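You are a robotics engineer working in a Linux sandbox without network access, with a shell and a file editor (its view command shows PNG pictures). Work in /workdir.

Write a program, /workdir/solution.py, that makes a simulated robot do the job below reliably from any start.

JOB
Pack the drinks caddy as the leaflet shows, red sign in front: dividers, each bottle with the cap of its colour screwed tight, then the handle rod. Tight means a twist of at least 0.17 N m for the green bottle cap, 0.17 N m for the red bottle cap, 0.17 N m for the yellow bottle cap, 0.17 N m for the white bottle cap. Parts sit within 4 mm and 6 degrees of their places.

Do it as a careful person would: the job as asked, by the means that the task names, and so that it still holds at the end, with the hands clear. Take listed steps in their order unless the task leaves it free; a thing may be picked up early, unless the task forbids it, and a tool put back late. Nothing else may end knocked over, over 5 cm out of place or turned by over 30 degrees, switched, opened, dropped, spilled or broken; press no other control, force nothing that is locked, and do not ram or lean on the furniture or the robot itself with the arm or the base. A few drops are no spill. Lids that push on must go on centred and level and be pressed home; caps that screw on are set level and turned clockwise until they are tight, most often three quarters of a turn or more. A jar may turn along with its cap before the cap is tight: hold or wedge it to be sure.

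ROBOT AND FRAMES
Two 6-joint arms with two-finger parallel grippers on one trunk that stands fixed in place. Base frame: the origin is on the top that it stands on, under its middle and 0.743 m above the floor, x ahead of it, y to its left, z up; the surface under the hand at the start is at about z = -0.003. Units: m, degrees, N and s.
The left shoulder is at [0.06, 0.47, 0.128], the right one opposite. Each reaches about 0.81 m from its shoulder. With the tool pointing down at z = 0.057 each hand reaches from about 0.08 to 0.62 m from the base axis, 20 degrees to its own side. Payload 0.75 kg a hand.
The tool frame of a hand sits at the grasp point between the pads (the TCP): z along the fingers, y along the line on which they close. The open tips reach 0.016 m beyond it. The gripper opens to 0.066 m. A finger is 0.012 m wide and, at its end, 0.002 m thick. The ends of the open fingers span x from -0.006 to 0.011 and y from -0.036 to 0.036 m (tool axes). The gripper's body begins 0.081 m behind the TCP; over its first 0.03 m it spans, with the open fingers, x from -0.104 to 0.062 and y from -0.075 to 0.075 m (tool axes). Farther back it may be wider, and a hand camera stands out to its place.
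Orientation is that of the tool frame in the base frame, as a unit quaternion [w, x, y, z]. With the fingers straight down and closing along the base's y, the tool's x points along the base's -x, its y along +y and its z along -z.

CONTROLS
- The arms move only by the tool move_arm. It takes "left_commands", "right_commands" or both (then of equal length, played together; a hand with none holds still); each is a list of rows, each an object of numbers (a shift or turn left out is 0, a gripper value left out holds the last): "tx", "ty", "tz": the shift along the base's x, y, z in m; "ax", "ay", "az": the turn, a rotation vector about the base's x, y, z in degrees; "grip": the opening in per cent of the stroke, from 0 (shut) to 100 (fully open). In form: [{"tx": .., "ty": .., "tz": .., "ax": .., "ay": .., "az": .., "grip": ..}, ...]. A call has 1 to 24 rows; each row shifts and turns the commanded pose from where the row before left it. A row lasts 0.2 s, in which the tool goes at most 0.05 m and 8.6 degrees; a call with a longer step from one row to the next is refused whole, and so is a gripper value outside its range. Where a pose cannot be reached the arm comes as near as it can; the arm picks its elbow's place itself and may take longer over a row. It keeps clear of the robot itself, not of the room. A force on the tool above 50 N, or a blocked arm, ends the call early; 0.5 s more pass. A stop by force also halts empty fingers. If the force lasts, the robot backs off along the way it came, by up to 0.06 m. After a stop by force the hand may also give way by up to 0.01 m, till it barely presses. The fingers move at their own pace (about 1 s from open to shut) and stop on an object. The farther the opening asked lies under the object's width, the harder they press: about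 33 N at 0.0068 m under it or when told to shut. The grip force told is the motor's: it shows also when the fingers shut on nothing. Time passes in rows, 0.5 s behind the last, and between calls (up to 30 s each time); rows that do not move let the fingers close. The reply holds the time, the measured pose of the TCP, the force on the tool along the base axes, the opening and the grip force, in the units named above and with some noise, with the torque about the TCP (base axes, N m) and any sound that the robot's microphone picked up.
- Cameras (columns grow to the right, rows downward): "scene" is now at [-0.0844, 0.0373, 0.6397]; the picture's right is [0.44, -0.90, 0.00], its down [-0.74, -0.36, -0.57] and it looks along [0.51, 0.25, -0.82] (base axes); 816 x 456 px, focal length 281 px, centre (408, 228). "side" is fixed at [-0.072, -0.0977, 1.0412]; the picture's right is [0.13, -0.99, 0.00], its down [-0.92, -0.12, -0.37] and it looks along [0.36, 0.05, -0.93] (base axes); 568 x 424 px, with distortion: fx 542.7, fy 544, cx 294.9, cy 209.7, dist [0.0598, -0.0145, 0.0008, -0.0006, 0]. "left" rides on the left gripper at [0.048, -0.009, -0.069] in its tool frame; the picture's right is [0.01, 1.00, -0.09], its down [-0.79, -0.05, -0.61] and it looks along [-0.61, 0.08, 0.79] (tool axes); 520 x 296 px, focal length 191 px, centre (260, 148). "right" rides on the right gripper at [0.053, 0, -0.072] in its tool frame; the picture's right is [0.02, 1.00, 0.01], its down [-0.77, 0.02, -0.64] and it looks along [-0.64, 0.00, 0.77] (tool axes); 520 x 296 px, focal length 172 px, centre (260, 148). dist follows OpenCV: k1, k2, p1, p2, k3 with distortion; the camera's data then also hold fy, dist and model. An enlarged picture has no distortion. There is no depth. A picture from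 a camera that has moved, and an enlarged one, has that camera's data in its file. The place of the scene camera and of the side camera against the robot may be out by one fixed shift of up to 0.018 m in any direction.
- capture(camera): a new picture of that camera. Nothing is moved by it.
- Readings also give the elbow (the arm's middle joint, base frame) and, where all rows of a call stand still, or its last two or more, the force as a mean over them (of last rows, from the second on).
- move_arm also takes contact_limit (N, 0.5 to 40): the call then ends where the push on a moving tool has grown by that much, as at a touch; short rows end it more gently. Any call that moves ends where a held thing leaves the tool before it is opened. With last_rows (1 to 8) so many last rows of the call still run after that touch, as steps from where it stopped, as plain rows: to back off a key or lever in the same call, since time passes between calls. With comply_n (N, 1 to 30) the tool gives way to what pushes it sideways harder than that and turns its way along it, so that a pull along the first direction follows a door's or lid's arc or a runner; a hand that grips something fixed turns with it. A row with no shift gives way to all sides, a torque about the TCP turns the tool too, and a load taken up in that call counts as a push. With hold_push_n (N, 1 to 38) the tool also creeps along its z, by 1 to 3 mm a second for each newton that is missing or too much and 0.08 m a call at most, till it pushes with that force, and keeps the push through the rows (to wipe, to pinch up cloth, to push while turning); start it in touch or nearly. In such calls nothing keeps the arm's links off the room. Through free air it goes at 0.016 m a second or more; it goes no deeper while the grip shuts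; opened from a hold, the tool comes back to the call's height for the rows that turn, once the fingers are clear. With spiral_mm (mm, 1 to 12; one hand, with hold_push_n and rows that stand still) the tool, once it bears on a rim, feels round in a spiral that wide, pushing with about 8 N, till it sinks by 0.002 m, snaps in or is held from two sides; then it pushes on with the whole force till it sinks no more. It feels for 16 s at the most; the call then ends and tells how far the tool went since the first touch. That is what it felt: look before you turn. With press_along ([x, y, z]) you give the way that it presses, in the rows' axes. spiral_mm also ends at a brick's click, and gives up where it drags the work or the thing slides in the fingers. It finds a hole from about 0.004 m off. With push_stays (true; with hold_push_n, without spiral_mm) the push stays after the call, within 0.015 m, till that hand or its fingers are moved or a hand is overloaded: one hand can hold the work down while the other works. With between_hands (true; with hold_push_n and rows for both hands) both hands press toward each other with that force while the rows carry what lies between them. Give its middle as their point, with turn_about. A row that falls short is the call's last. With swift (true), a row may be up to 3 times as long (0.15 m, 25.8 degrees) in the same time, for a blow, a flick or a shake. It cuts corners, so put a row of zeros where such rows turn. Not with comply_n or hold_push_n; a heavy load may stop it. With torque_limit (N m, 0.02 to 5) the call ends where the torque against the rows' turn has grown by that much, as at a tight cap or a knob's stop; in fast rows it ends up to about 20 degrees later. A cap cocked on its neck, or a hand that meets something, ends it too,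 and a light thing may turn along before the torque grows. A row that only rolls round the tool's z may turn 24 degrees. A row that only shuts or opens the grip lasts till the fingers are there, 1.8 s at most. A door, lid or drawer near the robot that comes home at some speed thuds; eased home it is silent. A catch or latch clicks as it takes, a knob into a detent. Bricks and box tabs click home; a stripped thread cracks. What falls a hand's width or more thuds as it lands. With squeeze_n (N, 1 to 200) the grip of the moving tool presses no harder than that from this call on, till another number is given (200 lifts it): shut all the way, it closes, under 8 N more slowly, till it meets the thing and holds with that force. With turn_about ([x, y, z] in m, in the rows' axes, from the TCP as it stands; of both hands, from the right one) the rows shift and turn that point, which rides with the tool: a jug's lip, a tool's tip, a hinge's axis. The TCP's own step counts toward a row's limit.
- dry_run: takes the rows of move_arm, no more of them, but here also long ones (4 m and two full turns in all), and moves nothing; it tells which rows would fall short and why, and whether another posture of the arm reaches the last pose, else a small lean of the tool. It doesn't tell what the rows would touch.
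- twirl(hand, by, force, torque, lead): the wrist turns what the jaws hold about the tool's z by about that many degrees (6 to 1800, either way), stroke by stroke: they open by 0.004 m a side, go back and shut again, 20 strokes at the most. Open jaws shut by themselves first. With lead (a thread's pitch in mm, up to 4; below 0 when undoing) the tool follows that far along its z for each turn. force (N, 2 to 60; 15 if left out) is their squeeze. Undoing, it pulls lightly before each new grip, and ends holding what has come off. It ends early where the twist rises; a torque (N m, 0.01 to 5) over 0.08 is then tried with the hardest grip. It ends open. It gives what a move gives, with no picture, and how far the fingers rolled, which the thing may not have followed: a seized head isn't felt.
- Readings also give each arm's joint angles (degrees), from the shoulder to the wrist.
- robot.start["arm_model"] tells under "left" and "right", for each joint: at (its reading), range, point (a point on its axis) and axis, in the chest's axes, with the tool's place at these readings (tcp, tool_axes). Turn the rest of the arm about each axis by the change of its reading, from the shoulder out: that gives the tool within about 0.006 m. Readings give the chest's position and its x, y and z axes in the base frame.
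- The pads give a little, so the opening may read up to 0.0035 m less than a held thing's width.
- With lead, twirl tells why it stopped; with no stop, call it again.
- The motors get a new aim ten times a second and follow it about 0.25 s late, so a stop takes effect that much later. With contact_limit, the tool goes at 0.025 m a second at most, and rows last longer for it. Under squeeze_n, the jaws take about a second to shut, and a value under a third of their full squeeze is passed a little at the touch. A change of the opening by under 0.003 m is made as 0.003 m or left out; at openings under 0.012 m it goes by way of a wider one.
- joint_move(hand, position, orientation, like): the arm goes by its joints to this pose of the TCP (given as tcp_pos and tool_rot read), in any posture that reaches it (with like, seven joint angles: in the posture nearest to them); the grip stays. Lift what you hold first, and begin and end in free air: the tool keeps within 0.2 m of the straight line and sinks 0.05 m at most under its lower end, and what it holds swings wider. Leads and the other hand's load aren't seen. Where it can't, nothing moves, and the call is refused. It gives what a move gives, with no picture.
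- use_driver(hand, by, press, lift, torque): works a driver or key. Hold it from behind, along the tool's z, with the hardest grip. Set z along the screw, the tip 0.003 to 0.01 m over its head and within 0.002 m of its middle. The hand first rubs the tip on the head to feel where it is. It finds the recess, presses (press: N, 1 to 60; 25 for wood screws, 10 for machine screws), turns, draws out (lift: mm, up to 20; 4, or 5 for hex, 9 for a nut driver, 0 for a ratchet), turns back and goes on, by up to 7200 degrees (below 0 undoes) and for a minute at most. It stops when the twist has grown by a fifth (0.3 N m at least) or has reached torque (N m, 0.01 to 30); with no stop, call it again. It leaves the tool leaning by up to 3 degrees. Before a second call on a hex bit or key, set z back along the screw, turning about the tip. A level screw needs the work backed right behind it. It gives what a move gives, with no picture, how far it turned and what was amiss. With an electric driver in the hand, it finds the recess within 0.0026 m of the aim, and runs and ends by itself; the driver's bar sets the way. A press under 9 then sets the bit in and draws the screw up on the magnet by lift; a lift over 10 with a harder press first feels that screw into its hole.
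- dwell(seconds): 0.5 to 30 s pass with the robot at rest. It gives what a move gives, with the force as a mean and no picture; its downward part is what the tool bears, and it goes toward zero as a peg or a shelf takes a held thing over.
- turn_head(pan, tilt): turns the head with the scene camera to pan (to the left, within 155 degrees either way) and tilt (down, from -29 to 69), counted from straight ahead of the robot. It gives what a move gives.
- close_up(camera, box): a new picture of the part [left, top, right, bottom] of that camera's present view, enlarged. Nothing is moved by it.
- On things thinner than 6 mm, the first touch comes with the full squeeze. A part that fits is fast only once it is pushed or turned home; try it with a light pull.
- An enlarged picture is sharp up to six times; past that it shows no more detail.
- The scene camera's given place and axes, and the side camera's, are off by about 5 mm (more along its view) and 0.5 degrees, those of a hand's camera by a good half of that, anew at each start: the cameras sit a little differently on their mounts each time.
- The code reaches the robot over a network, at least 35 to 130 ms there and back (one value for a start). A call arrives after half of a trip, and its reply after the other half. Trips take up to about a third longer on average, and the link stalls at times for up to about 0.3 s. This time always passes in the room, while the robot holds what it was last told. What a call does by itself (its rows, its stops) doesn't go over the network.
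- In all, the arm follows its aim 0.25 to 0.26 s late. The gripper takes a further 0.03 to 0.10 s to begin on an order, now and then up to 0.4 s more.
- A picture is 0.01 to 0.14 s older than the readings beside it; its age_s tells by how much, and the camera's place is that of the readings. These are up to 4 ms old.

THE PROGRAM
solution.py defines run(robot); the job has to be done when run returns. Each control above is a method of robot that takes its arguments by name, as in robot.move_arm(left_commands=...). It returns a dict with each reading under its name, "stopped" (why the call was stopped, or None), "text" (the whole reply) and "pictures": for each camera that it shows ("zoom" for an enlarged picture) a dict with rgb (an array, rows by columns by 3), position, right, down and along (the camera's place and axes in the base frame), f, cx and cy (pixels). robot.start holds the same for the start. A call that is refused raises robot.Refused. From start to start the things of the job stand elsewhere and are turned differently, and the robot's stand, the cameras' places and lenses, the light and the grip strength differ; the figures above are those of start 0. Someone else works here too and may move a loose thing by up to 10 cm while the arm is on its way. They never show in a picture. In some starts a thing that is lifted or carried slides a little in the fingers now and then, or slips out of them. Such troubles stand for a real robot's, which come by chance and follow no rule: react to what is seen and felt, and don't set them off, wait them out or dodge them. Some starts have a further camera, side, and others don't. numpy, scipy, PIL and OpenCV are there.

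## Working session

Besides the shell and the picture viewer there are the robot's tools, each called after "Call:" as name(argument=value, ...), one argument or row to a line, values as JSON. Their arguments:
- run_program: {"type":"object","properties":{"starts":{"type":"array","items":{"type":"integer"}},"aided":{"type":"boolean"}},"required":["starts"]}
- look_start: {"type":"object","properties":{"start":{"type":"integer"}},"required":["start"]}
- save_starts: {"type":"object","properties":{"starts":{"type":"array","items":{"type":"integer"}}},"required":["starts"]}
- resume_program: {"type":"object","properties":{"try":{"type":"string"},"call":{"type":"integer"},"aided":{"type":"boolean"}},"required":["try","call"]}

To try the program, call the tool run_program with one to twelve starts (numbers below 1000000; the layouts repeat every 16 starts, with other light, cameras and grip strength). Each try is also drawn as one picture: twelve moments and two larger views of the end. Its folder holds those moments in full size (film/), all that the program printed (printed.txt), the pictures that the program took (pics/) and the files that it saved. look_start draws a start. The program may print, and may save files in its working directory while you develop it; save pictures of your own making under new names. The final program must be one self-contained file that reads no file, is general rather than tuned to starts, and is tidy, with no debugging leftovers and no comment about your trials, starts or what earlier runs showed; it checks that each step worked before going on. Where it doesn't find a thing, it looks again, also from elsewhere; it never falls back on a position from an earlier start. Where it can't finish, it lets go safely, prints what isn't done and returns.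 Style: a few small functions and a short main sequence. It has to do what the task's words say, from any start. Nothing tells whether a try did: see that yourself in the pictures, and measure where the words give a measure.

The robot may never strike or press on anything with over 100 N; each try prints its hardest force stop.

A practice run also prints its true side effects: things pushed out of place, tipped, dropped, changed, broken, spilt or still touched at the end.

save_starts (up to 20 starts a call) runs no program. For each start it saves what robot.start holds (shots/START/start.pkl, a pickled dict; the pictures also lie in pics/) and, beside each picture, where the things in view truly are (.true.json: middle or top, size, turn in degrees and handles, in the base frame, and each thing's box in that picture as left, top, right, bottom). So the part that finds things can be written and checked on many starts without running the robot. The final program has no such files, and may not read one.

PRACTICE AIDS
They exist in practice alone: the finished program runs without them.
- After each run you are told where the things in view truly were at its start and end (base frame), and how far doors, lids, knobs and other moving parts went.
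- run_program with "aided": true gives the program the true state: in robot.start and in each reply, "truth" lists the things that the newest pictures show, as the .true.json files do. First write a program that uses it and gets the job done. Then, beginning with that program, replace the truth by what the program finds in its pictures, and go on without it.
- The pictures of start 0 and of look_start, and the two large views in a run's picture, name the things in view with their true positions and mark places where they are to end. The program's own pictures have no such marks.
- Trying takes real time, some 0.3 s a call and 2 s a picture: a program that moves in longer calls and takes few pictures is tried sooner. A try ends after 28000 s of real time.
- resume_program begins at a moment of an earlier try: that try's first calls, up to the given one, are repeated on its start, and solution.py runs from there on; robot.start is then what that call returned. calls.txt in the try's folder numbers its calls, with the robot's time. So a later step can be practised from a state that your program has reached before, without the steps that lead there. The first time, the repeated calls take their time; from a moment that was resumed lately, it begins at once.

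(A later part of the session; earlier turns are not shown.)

```bash
cd /workdir && ls src dev runs && wc -l src/* && cat src/a_geometry.py src/b_shapes.py
```

```text
dev:
base.py
build.sh
dbg.py
e1.py
e2.py
e3.py
e4.py
e5.py
e6.py
e7.py
hook.py
lib.py
models.py
mont.py
t1.py
t10.py
t11.py
t12.py
t13.py
t2.py
t3.py
t4.py
t5.py
t6.py
t7.py
t8.py
t9.py
vis.py

runs:
002_start1
003_start6
004_start1
005_start1
006_start9
007_start5
008_start5
009_start16
009_start17
009_start18
009_start19
009_start20
009_start21
009_start22
009_start23
010_start24
010_start25
010_start26
010_start27
010_start28
010_start29
010_start30
010_start31
011_start0
011_start1
011_start6
011_start9
012_start0
012_start1
012_start6
012_start9
013_start0
014_start1
015_start0
015_start3
016_start3
017_start3

src:
a_geometry.py
b_shapes.py
c_vision.py
d_arm.py
e_finding.py
f_planning.py
g_handling.py
h_job.py
  102 src/a_geometry.py
  175 src/b_shapes.py
  196 src/c_vision.py
  167 src/d_arm.py
  115 src/e_finding.py
   67 src/f_planning.py
   90 src/g_handling.py
   93 src/h_job.py
 1005 total
"""Pack the drinks caddy: dividers, bottles, caps, handle rod."""
from functools import lru_cache

import cv2
import numpy as np
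from numpy.linalg import inv, norm
from scipy.spatial import ConvexHull
from scipy.spatial.transform import Rotation

MM = 0.001


class Trouble(Exception):
    """A step that did not work."""


# ---------------------------------------------------------------- geometry

def rot(*vector):
    """Rotation matrix of a rotation vector in degrees."""
    return Rotation.from_rotvec(np.ravel(vector).astype(float), degrees=True).as_matrix()


def rotvec(R):
    return Rotation.from_matrix(R[:3, :3]).as_rotvec(degrees=True)


def pose(p=(0, 0, 0), R=np.eye(3)):
    T = np.eye(4)
    T[:3, :3], T[:3, 3] = R, p
    return T


def apply(T, points):
    return np.asarray(points) @ T[:3, :3].T + T[:3, 3]


def nudged(T, shift=(0, 0, 0), turn=(0, 0, 0)):
    """T shifted, and turned about its own origin, along the base axes."""
    return pose(T[:3, 3] + shift, rot(turn) @ T[:3, :3])


def raised(T, height):
    return nudged(T, (0, 0, height))


def gap(A, B):
    """The shift and the turn that take pose A to pose B."""
    return B[:3, 3] - A[:3, 3], rotvec(B[:3, :3] @ A[:3, :3].T)


def along(T, distance):
    """T moved along its own z."""
    return nudged(T, distance * T[:3, 2])


def unit(v):
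    return np.asarray(v, float) / norm(v)


def heading(T):
    return np.degrees(np.arctan2(T[1, 0], T[0, 0]))


def wrap(angle, period=360):
    return (angle + period / 2) % period - period / 2


def grid(*axes):
    return np.stack(np.meshgrid(*axes, indexing="ij"), -1).reshape(-1, len(axes)).astype(float)


def span(half, step):
    n = np.ceil(half / step)
    return np.arange(-n, n + 1) * step


class Placed:
    """Something with a pose T. It may ride on a carrier, and then keeps its seat on that."""

    def __init__(self, seat, carrier=None):
        self.seat, self.carrier = seat, carrier

    @property
    def T(self):
        return self.carrier.T @ self.seat if self.carrier else self.seat

    @T.setter
    def T(self, T):
        self.seat = inv(self.carrier.T) @ T if self.carrier else T

    def ride(self, carrier):
        self.carrier, self.T = carrier, self.T

    def rides(self, thing):
        return self is thing or bool(self.carrier and self.carrier.rides(thing))

    def axes(self):
        """The axes in which its uncertainty is told: its carrier's, or else the base's."""
        return self.carrier.T[:3, :3] if self.carrier else np.eye(3)


# ---------------------------------------------------------------- shapes (mm, at scale 1)

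class Shape:
    """Convex solids and sample points on their edges. Marks add edges but hide nothing."""

    def __init__(self, solids, marks=(), spacing=2.0, crease=0.8):
        hulls = [ConvexHull(points) for points in [*solids, *marks]]
        self.planes = [np.unique(h.equations.round(5), axis=0) for h in hulls[:len(solids)]]
        self.corners = np.vstack(solids)
        self.middle, self.radius = (self.corners.min(0) + self.corners.max(0)) / 2, norm(np.ptp(self.corners, axis=0)) / 2
        self.skin = np.vstack([self.surface(h) for h in hulls[:len(solids)]])
        rows = np.vstack([self.edge_rows(h, k, spacing) for k, h in enumerate(hulls)])
        points, n1, n2, owner = rows[:, :3], rows[:, 6:9], rows[:, 9:12], rows[:, 13]
        mark, sharp = owner >= len(solids), (n1 * n2).sum(1) < crease
        a, b, c = (self.inside(points + 0.1 * (i * n1 + j * n2), owner) & ~mark
                   for i, j in ((1, -1), (-1, 1), (1, 1)))
        concave = sharp & c & (a != b)
        n1[concave & a] *= -1
        n2[concave & b] *= -1
        keep = np.where(mark, sharp, ~(a | b | c) | concave)
        self.points, self.tangents, self.n1, self.n2 = np.split(rows[keep, :12], 4, axis=1)
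        self.lengths, self.sharp = rows[keep, 12], sharp[keep]

    @staticmethod
    def edge_rows(hull, owner, spacing):
        rows, normals = [], hull.equations[:, :3]
        for i, neighbours in enumerate(hull.neighbors):
            for j in neighbours[(neighbours > i) & (normals[neighbours] @ normals[i] < 0.9999)]:
                a, b = hull.points[np.intersect1d(hull.simplices[i], hull.simplices[j])]
                n = int(np.ceil(norm(b - a) / spacing))
                rest = np.r_[unit(b - a), normals[i], normals[j], norm(b - a) / n, owner]
                rows += [np.r_[a + (k + 0.5) / n * (b - a), rest] for k in range(n)]
        return np.array(rows)

    @staticmethod
    def surface(hull, spacing=6):
        weights = grid(*[np.linspace(0, 1, int(norm(np.ptp(hull.points, axis=0)) / spacing) + 2)] * 2)
        weights = weights[weights.sum(1) < 1.001]
        points = (np.c_[weights, 1 - weights.sum(1)] @ hull.points[hull.simplices]).reshape(-1, 3)
        return np.vstack([hull.points, points[np.unique(points // spacing, axis=0, return_index=True)[1]]])

    def distance(self, points):
        """How near the nearest of the points comes; below 0 if one is inside."""
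        near = points[((points > self.corners.min(0) - 30) & (points < self.corners.max(0) + 30)).all(1)]
        return min((p[:, :3] @ near.T + p[:, 3:]).max(0).min(initial=30) for p in self.planes)

    def inside(self, points, owner=-1):
        return np.any([((points @ p[:, :3].T + p[:, 3]).max(1) < 0) & (owner != k)
                       for k, p in enumerate(self.planes)], axis=0)

    def outline(self, eye):
        """The samples on silhouettes, and on creases that face the eye."""
        rays = eye - self.points
        front1, front2 = (rays * self.n1).sum(1) > 0, (rays * self.n2).sum(1) > 0
        return np.flatnonzero((front1 != front2) | (front1 & self.sharp))

    def hides(self, eye, points, margin=-0.15):
        rays = points - eye
        end, hidden = 1 - 0.5 / norm(rays, axis=1), np.zeros(len(points), bool)
        for p in self.planes:
            slope = rays @ p[:, :3].T + 1e-12
            t = -(p[:, :3] @ eye + p[:, 3] - margin) / slope
            enter, leave = np.where(slope < 0, t, 0).max(1), np.where(slope > 0, t, 1).min(1)
            hidden |= np.maximum(enter, 0) < np.minimum(leave, end)
        return hidden


def circle(radius, n=32):
    a = np.arange(n) * 2 * np.pi / n
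    return radius * np.c_[np.cos(a), np.sin(a)]


def prism(outline, axis, *levels):
    return np.vstack([np.insert(np.array(outline, float), axis, v, axis=1) for v in levels])


def rounded(a, b, c):
    corner = np.array([(a, b - c), (a - 0.3 * c, b - 0.3 * c), (a - c, b)])
    return np.vstack([corner * signs for signs in grid((-1, 1), (-1, 1))])


FLOOR, WALL_TOP, POST_X, HOLE_Z, CADDY_TOP = 8.0, 55.2, 65.0, 179.0, 195.7
DIVIDER_TOP, NECK_TOP, CAP_TOP, ROD_END = 66.0, 124.0, 18.0, 83.5


def caddy_shape():
    """x runs from post to post; the red sign is on the -y wall."""
    solids, marks = [grid((-60.4, 60.4), (-50.7, 50.7), (0, FLOOR))], []
    for e in (-1, 1):
        end = (e * 60.4, e * 69.5)
        solids += [grid((-69.5, 69.5), (e * 50.7, e * 57), (0, WALL_TOP)),
                   grid(end, (-57, 57), (0, WALL_TOP)),
                   grid(end, (-15.5, 15.5), (WALL_TOP, 166.5)),
                   prism(circle(CADDY_TOP - HOLE_Z) + (0, HOLE_Z), 0, *end)]
        marks.append(prism(circle(7.6, 24) + (0, HOLE_Z), 0, *end))
        for rib in ((-5.2, -3.2), (3.2, 5.2)):
            solids += [grid((e * 57.7, e * 60.4), rib, (FLOOR, 53.4)),
                       grid(rib, (e * 48, e * 50.7), (FLOOR, 53.4))]
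    return Shape(solids, marks)


def divider_shape(half, slot_on_top):
    top = DIVIDER_TOP
    side = [(half - 2, 0), (half, 4), (half, top - 18), (half - 18, top)]
    side += [(5, top), (3, top - 4), (3, 0)] if slot_on_top else [(3, top), (3, 4), (5, 0)]
    bridge = grid((-3, 3), (-2.5, 2.5), (0, 30) if slot_on_top else (30, top))
    return Shape([prism(np.array(side) * (e, 1), 1, -2.5, 2.5) for e in (-1, 1)] + [bridge])


def bottle_shape():
    body = np.vstack([prism(rounded(21, 16, 6.5), 2, 0), prism(rounded(25, 20, 6.5), 2, 3, 91.5),
                      prism(circle(15, 16), 2, 107)])
    collar, neck = prism(circle(16.6), 2, 107, 108.7), prism(circle(13), 2, 108.7, NECK_TOP)
    label = grid((-18, 18), (-20.1, 20.1), (51, 79.3))
    return Shape([body, collar, neck], [label], crease=0.3)


def fingertip_shape(opening):
    """The last 26 mm of both fingers, in the tool frame."""
    g = opening / 2
    tips = Shape([np.vstack([grid((-1.3, 8.3), (e * g, e * (g + 1.8)), (16,)),
                             grid((-9.3, 14.2), (e * (g + 1.9), e * (g + 11.5)), (-10,))])
                  for e in (-1, 1)], spacing=1, crease=-1)
    tips.n2[tips.points[:, 2] < -9] = tips.n1[tips.points[:, 2] < -9]
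    return tips


@lru_cache(None)
def hand_shape(opening):
    """Fingers, rail, wrist and camera bracket, in the tool frame."""
    g = opening / 2
    sections = ((16, -1.3, 8.3, 0, 2), (-38, -19, 25, 3.5, 24), (-60, -28, 34, 5, 26), (-81, -18, 24, 5, 26))
    fingers = [np.vstack([grid((x0, x1), (e * (g + y0), e * (g + y1)), (z,)) for z, x0, x1, y0, y1 in sections])
               for e in (-1, 1)]
    boxes = (((-33, 24), (-75, 75), (-110, -81)), ((-38, 24), (-30, 30), (-230, -110)),
             ((-108, -38), (-22, 22), (-158, -111)), ((24, 62), (-10, 10), (-110, -85)))
    return Shape(fingers + [grid(*b) for b in boxes], spacing=200)


CADDY, BOTTLE = caddy_shape(), bottle_shape()
LONG, SHORT = divider_shape(60, True), divider_shape(50, False)
CAP = Shape([np.vstack([prism(circle(17.5), 2, 0, CAP_TOP - 1.4), prism(circle(16.4), 2, CAP_TOP)])], crease=0.7)
ROD = Shape([np.vstack([prism(circle(7, 24), 0, 4 - ROD_END, ROD_END - 4),
                        prism(circle(5.2, 24), 0, -ROD_END, ROD_END)])])


class Body(Placed):
    """A shape in the room."""

    def __init__(self, name, shape, seat=np.eye(4), scale=1.0, carrier=None):
        super().__init__(seat, carrier)
        self.name, self.shape, self.scale, self.known = name, shape, scale, False

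    def world(self, points):
        return apply(self.T, np.asarray(points) * self.scale * MM)

    def local(self, points):
        return apply(inv(self.T), points) / (self.scale * MM)

    def at(self, point, R=np.eye(3)):
        """The seat, on this body, of a frame at one of its points."""
        return pose(np.asarray(point) * self.scale * MM, R)

    def bounds(self, margin=0.0):
        corners = self.shape.corners
        return self.world(grid(*zip(corners.min(0) - margin, corners.max(0) + margin)))

    def distance(self, other):
        """How near another body comes, in mm; 30 at the most."""
        if norm(self.local(other.world(other.shape.middle)) - self.shape.middle) > 1.1 * (self.shape.radius + other.shape.radius) + 30:
            return 30
        return min(self.shape.distance(self.local(other.world(other.shape.points[::3]))),
                   other.shape.distance(other.local(self.world(self.shape.corners))))
```

```bash
cd /workdir && cat src/c_vision.py src/d_arm.py
```

```text
# ---------------------------------------------------------------- fitting shapes to pictures

def camera_pose(picture):
    U, _, Vt = np.linalg.svd(np.c_[picture["right"], picture["down"], picture["along"]])
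    return pose(picture["position"], U @ Vt)


class View(Placed):
    """A picture at the pose of its camera, and the hands that block its sight."""

    def __init__(self, picture, camera, hands=()):
        super().__init__(np.eye(4), camera)
        self.f, self.centre = picture["f"], np.array([picture["cx"], picture["cy"]]) - 0.5
        self.rgb = np.asarray(picture["rgb"], np.uint8)
        self.size = np.array(self.rgb.shape[1::-1])
        self.log = np.log(cv2.GaussianBlur(self.rgb.astype(np.float32), (0, 0), 0.7) + 25)
        self.hands, self.distances, self.maps, self.margin = hands, None, {}, 0.7

    def project(self, points):
        x = apply(inv(self.T), points)
        return self.centre + self.f * x[..., :2] / np.maximum(x[..., 2:], MM)

    def pixels(self, points, motions):
        """Columns and rows of the points after each of many motions (4 x 4)."""
        x = np.float32((inv(self.T) @ motions)[:, :3]) @ np.float32(np.c_[points, np.ones(len(points))].T)
        return np.float32(self.f) * x[:, :2] / np.maximum(x[:, 2:], MM) + np.float32(self.centre)[:, None]

    def sample(self, maps, layers, points, motions):
        """For each motion, the mean over the points of what their layers of the maps hold."""
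        u, v = np.int32(self.pixels(points, motions) + 0.5).swapaxes(0, 1)
        inside = (u >= 0) & (u < self.size[0]) & (v >= 0) & (v < self.size[1])
        return (maps[layers, v * inside, u * inside] * inside).sum(1) / max(len(points), 1)

    def contains(self, X):
        uv = self.project(X)
        return (apply(inv(self.T), X)[:, 2] > 0.02) & (uv > 3).all(1) & (uv < self.size - 4).all(1)

    def visible(self, X, bodies):
        """Indices of the points of the first body that are in the picture and not hidden."""
        eye, uv, index = self.T[:3, 3], self.project(X), np.flatnonzero(self.contains(X))
        for other in [*self.hands, *bodies]:
            box = self.project(other.bounds(5))
            if len(index) and (box.min(0) < uv[index].max(0)).all() and (box.max(0) > uv[index].min(0)).all():
                margin = -0.15 if other is bodies[0] else self.margin if other in bodies or self.rides(other.carrier) else 5
                index = index[~other.shape.hides(other.local(eye), other.local(X[index]), margin)]
        return index

    def edges(self, body, others=()):
        """Indices of the body's edge samples that can be seen."""
        index = body.shape.outline(body.local(self.T[:3, 3]))
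        return index[self.visible(body.world(body.shape.points[index]), list(dict.fromkeys([body, *others])))]

    def tints(self):
        """Log red/green and green/blue of each pixel, against the picture's grey."""
        return -np.diff(self.log - np.median(self.log[::4, ::4], axis=(0, 1)), axis=2)

    def tint(self, X, bodies):
        """The tint of the more colourful half of the points in sight."""
        u, v = np.int32(self.project(X[self.visible(X, bodies)]) + 0.5).T
        tints = self.tints()[v, u]
        strength = norm(tints, axis=1)
        return np.median(tints[strength >= np.median(strength)], axis=0) if len(u) else np.zeros(2)

    def trace(self, body, index):
        """Place, pixel, image direction and weight (by image length) of edge samples."""
        shape = body.shape
        X = body.world(shape.points[index])
        uv = self.project(X)
        way = (self.project(body.world(shape.points[index] + 0.01 * shape.tangents[index])) - uv) * 100
        size = norm(way, axis=1) + 1e-9
        return X, uv, way / size[:, None], np.minimum(size * shape.lengths[index], 6) / 6

    def nearest_edges(self, uv, way, sigma):
        """The offset across each sample to the likeliest picture edge, and a weight from 0 to 1."""
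        steps = span(int(2.5 * sigma + 3), 1)
        lines = uv[:, None] + steps[:, None] * (way[:, ::-1] * (-1, 1))[:, None]
        profile = np.mean([cv2.remap(self.log, (lines + a * way[:, None]).astype(np.float32), None,
                                     cv2.INTER_LINEAR, borderMode=cv2.BORDER_REPLICATE)
                           for a in (-1.5, 0, 1.5)], axis=0)
        slope = norm(profile[:, 2:] - profile[:, :-2], axis=2)
        a, b, c = slope[:, :-2], slope[:, 1:-1], slope[:, 2:]
        peak = (b > a) & (b >= c)
        offset = peak * (steps[2:-2] + 0.5 * (c - a) / np.maximum(2 * b - a - c, 1e-6))
        weight = peak * b ** 2 / (b ** 2 + 0.1 ** 2) * (0.5 + 0.5 * b / (slope.max(1, keepdims=True) + 1e-6))
        weight = weight * np.exp(-0.5 * (offset / sigma) ** 2)
        best = np.arange(len(uv)), weight.argmax(1)
        return offset[best], weight[best]

    def closeness(self, tolerance):
        """For each of 8 edge directions, a map of how near such an edge is, less the local mean."""
        if self.distances is None:
            smooth = cv2.GaussianBlur(self.log, (0, 0), 0.8)
            gx, gy = (cv2.Sobel(smooth, cv2.CV_32F, *d) for d in ((1, 0), (0, 1)))
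            strongest = (gx ** 2 + gy ** 2).argmax(2)[..., None]
            gx, gy = (np.take_along_axis(g, strongest, 2)[..., 0] for g in (gx, gy))
            edges = cv2.Canny(np.int16(gx * 500), np.int16(gy * 500), 45, 100, L2gradient=True) > 0
            angle = np.degrees(np.arctan2(gy, gx)) + 90
            self.distances = [cv2.distanceTransform(np.uint8(~edges | (abs(wrap(angle - 22.5 * k, 180)) > 20)),
                                                    cv2.DIST_L2, 3) for k in range(8)]
        if tolerance not in self.maps:
            maps = [np.exp(-0.5 * np.minimum(d / tolerance, 9) ** 2) for d in self.distances]
            self.maps[tolerance] = np.array([m - 0.7 * cv2.blur(m, (8 * tolerance + 1,) * 2) for m in maps])
        return self.maps[tolerance]


def fit(views, bodies, free, others=(), sigmas=(3, 2, 1.3, 1), scale_sd=0.0):
    """Move the free things till the bodies' edges lie on those in the pictures.

    free maps each thing to six standard deviations (mm, degrees) of its present pose.
    Returns the share of each body's visible edges that the pictures show.
    """
    things = list(free)
    sd = np.r_[np.ravel([np.multiply(free[t], [MM] * 3 + [1] * 3) for t in things]), scale_sd]
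    moved = np.zeros(len(sd))
    for sigma in sigmas:
        seen = [(v, b, v.edges(b, [*bodies, *others])) for v in views for b in bodies]
        for _ in range(2):
            A, y, tally = np.eye(len(sd)), -moved, {b: np.array([0, 3.0]) for b in bodies}
            for view, body, index in (s for s in seen if len(s[2])):
                X, uv, way, length = view.trace(body, index)
                offset, weight = view.nearest_edges(uv, way, sigma)
                tally[body] += weight @ length, length.sum()
                across, T = way[:, ::-1] * (-1, 1), view.T
                g = np.c_[across * view.f, -((uv - view.centre) * across).sum(1)] @ T[:3, :3].T
                g /= ((X - T[:3, 3]) @ T[:3, 2])[:, None]
                J = np.zeros((len(X), len(sd)))
                J[:, -1] = (g * (X - body.T[:3, 3])).sum(1)
                for k, thing in enumerate(things):
                    if body.rides(thing) != view.rides(thing):
                        R = thing.axes() * (1 if body.rides(thing) else -1)
                        J[:, 6 * k:6 * k + 6] = np.c_[g @ R, np.radians(np.cross(X - thing.T[:3, 3], g)) @ R]
                J, weight = J * sd, weight * length / (2 * sigma ** 2)
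                A, y = A + J.T @ (J * weight[:, None]), y + J.T @ (weight * offset)
            step = np.linalg.solve(A, y)
            moved += step
            for thing, change in zip(things, (sd * step)[:-1].reshape(-1, 2, 3)):
                thing.T = nudged(thing.T, *change @ thing.axes().T)
            for body in bodies:
                body.scale *= 1 + scale_sd * step[-1]
    return {b: found / total for b, (found, total) in tally.items()}


class Outline:
    """A sample of the edges that a view shows of some bodies, to try many small motions on."""

    def __init__(self, view, bodies, others=(), count=160):
        traces = [view.trace(b, view.edges(b, [*bodies, *others])) for b in bodies]
        X, _, way, length = (np.concatenate(column) for column in zip(*traces))
        direction = np.round(np.degrees(np.arctan2(way[:, 1], way[:, 0])) / 22.5).astype(int) % 8
        weight = length / np.sqrt(np.bincount(direction, length)[direction] + 3)
        pick = np.searchsorted(np.cumsum(weight), np.linspace(0.001, 0.999, count * (len(X) > 8)) * weight.sum())
        self.view, self.points, self.direction = view, X[pick], direction[pick]

    def scores(self, motions, maps):
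        return self.view.sample(maps, self.direction, self.points, motions)


def motions_of(thing, changes):
    """The motions (4 x 4) that shift a thing and turn it about its origin by rows of mm and degrees."""
    origin, axes = thing.T[:3, 3], thing.axes()
    motions = np.tile(np.eye(4), (len(changes), 1, 1))
    motions[:, :3, :3] = Rotation.from_rotvec(changes[:, 3:] @ axes.T, degrees=True).as_matrix()
    motions[:, :3, 3] = origin - motions[:, :3, :3] @ origin + changes[:, :3] @ axes.T * MM
    return motions


def peaks(scores, places, apart, count):
    """Indices of the best scores whose places lie apart from each other."""
    scores, found = np.array(scores, float), []
    while len(found) < count and np.isfinite(scores).any():
        found.append(scores.argmax())
        scores[norm(places - places[found[-1]], axis=1) < apart] = -np.inf
    return found


def search(thing, sd, view, bodies, others=()):
    """Move one thing to where the picture agrees best, within a few standard deviations (mm, degrees)."""
    outline = Outline(view, [b for b in bodies if b.rides(thing) != view.rides(thing)], [*bodies, *others])
    if not outline.points.size:
        return
    random, sd = np.random.default_rng(0), np.asarray(sd, float)

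    def motions(steps):
        return inv(motions_of(thing, steps * sd)) if view.rides(thing) else motions_of(thing, steps * sd)

    spread = norm(view.pixels(outline.points, motions(random.normal(size=(50, 6)))).std(0), axis=0).mean()
    steps = np.zeros((1, 6))
    for width, count, keep in ((1.3, 5000, 8), (0.4, 500, 5), (0.15, 500, 1)):
        steps = (steps[:, None] + width * random.normal(size=(count, 6))).reshape(-1, 6)
        maps = view.closeness(int(np.clip(spread * width ** 0.6 / 7, 2, 12)))
        scores = outline.scores(motions(steps), maps) - 0.002 * (steps ** 2).sum(1)
        places = view.pixels(outline.points[::20], motions(steps)).reshape(len(steps), -1)
        steps = steps[peaks(scores, places, 0.8 * spread, keep)]
    thing.T = motions_of(thing, steps * sd)[0] @ thing.T


# ---------------------------------------------------------------- the robot

DOWN = np.diag([-1.0, 1.0, -1.0])
STILL = (0, 0, 0)
STROKE = 66.0
UPPER_ARM, FOREARM, HAND = 0.306, 0.3, 0.2


class Arm(Placed):
    """One arm. Its pose is the true one: the reading plus the error that the cameras last showed."""

    def __init__(self, rig, name):
        self.rig, self.name, self.side, self.carrier = rig, name, 1 if name == "left" else -1, None
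        self.shoulder = np.add(rig.state["arm_model"][name]["point"][1], rig.state["chest position"])
        self.error, self.load, self.seen = np.zeros((2, 3)), None, None
        self.update()
        self.camera = Placed(inv(self.read) @ camera_pose(rig.state["pictures"][name]), self)

    def update(self):
        position, quaternion, width = (self.rig.state[f"{self.name}_{k}"] for k in ("tcp_pos", "tool_rot", "grip_width"))
        self.read = pose(position, Rotation.from_quat(np.roll(quaternion, -1)).as_matrix())
        self.seat, self.opening = nudged(self.read, *self.error), width / MM

    @Placed.T.setter
    def T(self, T):
        self.seat, self.error = T, np.array(gap(self.read, T))

    def hand(self):
        return Body(self.name, hand_shape(round(self.opening)), carrier=self)

    def doubt(self):
        """Standard deviations of its pose (mm, degrees): they grow with the way since the last look."""
        if self.seen is None:
            return np.array([8, 8, 8, 3, 3, 4.5])
        shift, turn = gap(self.seen, self.read)
        return np.array([1, 1, 1, 0.35, 0.35, 0.45]) * min(1 + 20 * norm(shift) + 0.04 * norm(turn), 5)

    def pivot(self):
        """The frame that is steered: at the foot of the load, or else the tool's."""
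        return pose(self.load.seat[:3, 3]) if self.load else np.eye(4)

    def joints(self, T):
        """Stretch (0 to 1), then forearm roll, wrist pitch and wrist roll in degrees, for a tool pose."""
        T = nudged(T, *-self.error)
        wrist = T[:3, 3] - HAND * T[:3, 2] - self.shoulder
        reach = norm(wrist)
        across = unit([-wrist[1], wrist[0], 0])
        bend = np.arccos(np.clip((FOREARM ** 2 + reach ** 2 - UPPER_ARM ** 2) / (2 * FOREARM * reach), -1, 1))
        forearm, z = rot(np.degrees(bend) * across) @ unit(wrist), T[:3, 2]
        x = np.cross(unit(np.cross(forearm, z)), z)
        angles = (np.arctan2(z @ across, z @ np.cross(across, forearm)), np.arccos(forearm @ z),
                  np.arctan2(np.cross(x, T[:3, 0]) @ z, x @ T[:3, 0]))
        return reach / (UPPER_ARM + FOREARM), *np.degrees(angles)

    def slack(self, T):
        """How far a pose is inside the arm's range: below 0 out of reach, 1 or more at ease."""
        stretch, twist, pitch, roll = self.joints(T)
        x, y, _ = along(nudged(T, *-self.error), -HAND)[:3, 3]
        return min((0.985 - stretch) / 0.06, (stretch - 0.25) / 0.1, (100 - abs(twist)) / 40,
                   (120 - pitch) / 10, (pitch - 15) / 20, (165 - abs(roll)) / 20,
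                   (np.hypot(x, max(y * self.side, 0)) - 0.065) / 0.025)

    def line(self, start, goal, step):
        """Poses along a straight line, with the wrist rolling within its range."""
        roll = self.joints(goal)[3] - self.joints(start)[3]
        start, goal = start @ self.pivot(), goal @ self.pivot()
        shift, turn = gap(start, goal @ pose(R=rot(0, 0, -roll)))
        n = int(max(norm(shift) / step, (norm(turn) + abs(roll)) / 8)) + 1
        return [nudged(start, t * shift, t * turn) @ pose(R=rot(0, 0, t * roll)) @ inv(self.pivot())
                for t in np.arange(n + 1) / n]

    def send(self, rows, **options):
        """Play rows of (shift, turn) or (shift, turn, opening in mm); returns why it stopped, or None."""
        rows = [dict(zip(("tx", "ty", "tz", "ax", "ay", "az", "grip"),
                         map(float, [*row[0], *row[1], *(min(100, 100 * g / STROKE) for g in row[2:])])))
                for row in rows]
        for k in range(0, len(rows), 24):
            stopped = self.rig.call("move_arm", **{f"{self.name}_commands": rows[k:k + 24]}, **options)["stopped"]
            if stopped:
                return stopped
        return None

    def move(self, goal, step=0.03, **options):
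        poses = [nudged(T, *-self.error) for T in self.line(self.T, goal, step)]
        stopped = self.send([gap(a, b) for a, b in zip(poses, poses[1:])], **options)
        if stopped:
            raise Trouble(f"the {self.name} arm was stopped: {stopped}")

    def miss(self, goal):
        """The shift in mm and the turn that the pivot still has to make to a goal."""
        shift, turn = gap(self.T @ self.pivot(), goal @ self.pivot())
        return shift / MM, turn

    def arc(self):
        """The way the pivot goes, per height, when the shoulder alone turns."""
        x, y, z = (self.T @ self.pivot())[:3, 3] - self.shoulder
        return np.array([-x * z, -y * z, x * x + y * y]) / (x * x + y * y)

    def swing(self, shift, yaw=0.0):
        """Shift the pivot a few mm by shoulder and wrist alone: the elbow stays stuck, and adds no jolt."""
        start, shift = self.T @ self.pivot(), np.multiply(shift, MM)
        arm, hand = start[:3, 3] - self.shoulder, start[:3, 3] - along(self.T, -HAND)[:3, 3]
        lift = self.arc() * (shift @ hand) / (self.arc() @ hand)
        turn = np.cross(arm, lift) / (arm @ arm) + np.cross(hand, shift - lift) / (hand @ hand)
        self.move(nudged(start, shift, np.degrees(turn) + yaw * hand / hand[2]) @ inv(self.pivot()))

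    def settle(self, goal, within=1.0, height=1.5):
        """Work the soft joints onto a goal in free air, to so many mm sideways and in height."""
        for k in range(16):
            shift, turn = self.miss(goal)
            if k < 3 and (norm(shift[:2]) > 3 or abs(shift[2]) > 5 or norm(turn[:2]) > 1):
                self.move(goal, 0.01)
                continue
            rise = self.arc() * shift[2]
            aside, yaw = shift - rise, turn[2] * (abs(turn[2]) > 0.5 * within)
            if norm(aside) < within and abs(shift[2]) < height and not yaw:
                return
            self.swing(aside * (norm(aside) > within) + rise * (abs(shift[2]) > height), yaw)

    def grip(self, opening, **options):
        self.send([(STILL, STILL, opening)], **options)


class Rig:
    """The robot: its last readings, its two arms and its cameras."""

    def __init__(self, robot):
        self.robot, self.state = robot, dict(robot.start)
        self.left, self.right = self.arms = [Arm(self, name) for name in ("left", "right")]
        self.head = Placed(camera_pose(self.state["pictures"]["scene"]))
        self.parts = {name: Body(name, shape) for kind, shape in KINDS.items() for name in TINTS if name.endswith(kind)}
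        self.caddy = self.parts["caddy"]

    def known(self):
        return [part for part in self.parts.values() if part.known]

    def call(self, control, **arguments):
        reply = getattr(self.robot, control)(**arguments)
        self.state.update({key: value for key, value in reply.items() if key != "pictures"})
        for arm in self.arms:
            arm.update()
        return reply

    def aim_head(self, pan, tilt):
        self.call("turn_head", pan=pan, tilt=tilt)
        self.head.T = camera_pose(self.call("capture", camera="scene")["pictures"]["scene"])

    def view(self, points, arm=None):
        """A picture from an arm's camera or from the head, enlarged to the given points."""
        name, camera = (arm.name, arm.camera) if arm else ("scene", self.head)
        whole = View(self.state["pictures"][name], camera)
        uv = np.clip(whole.project(points), 0, whole.size)
        half = np.clip(max(np.ptp(uv, axis=0) / whole.size) / 2, 1 / 12, 1 / 2) * whole.size
        middle = np.clip((uv.min(0) + uv.max(0)) / 2, half, whole.size - half)
        box = [int(v) for v in (*(middle - half), *(middle + half))]
        picture = self.call("close_up", camera=name, box=box)["pictures"]["zoom"]
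        return View(picture, camera, [a.hand() for a in self.arms])

    def calibrate(self, arm):
        """Find where the hand camera truly sits, from the open fingertips in its picture."""
        tips = Body("fingertips", fingertip_shape(arm.opening), carrier=arm)
        view = self.view(tips.bounds(8), arm)
        view.hands, sd = [], [4, 4, 4, 0.05, 0.05, 0.05]
        search(arm.camera, sd, view, [tips])
        return fit([view], [tips], {arm.camera: sd})[tips]
```

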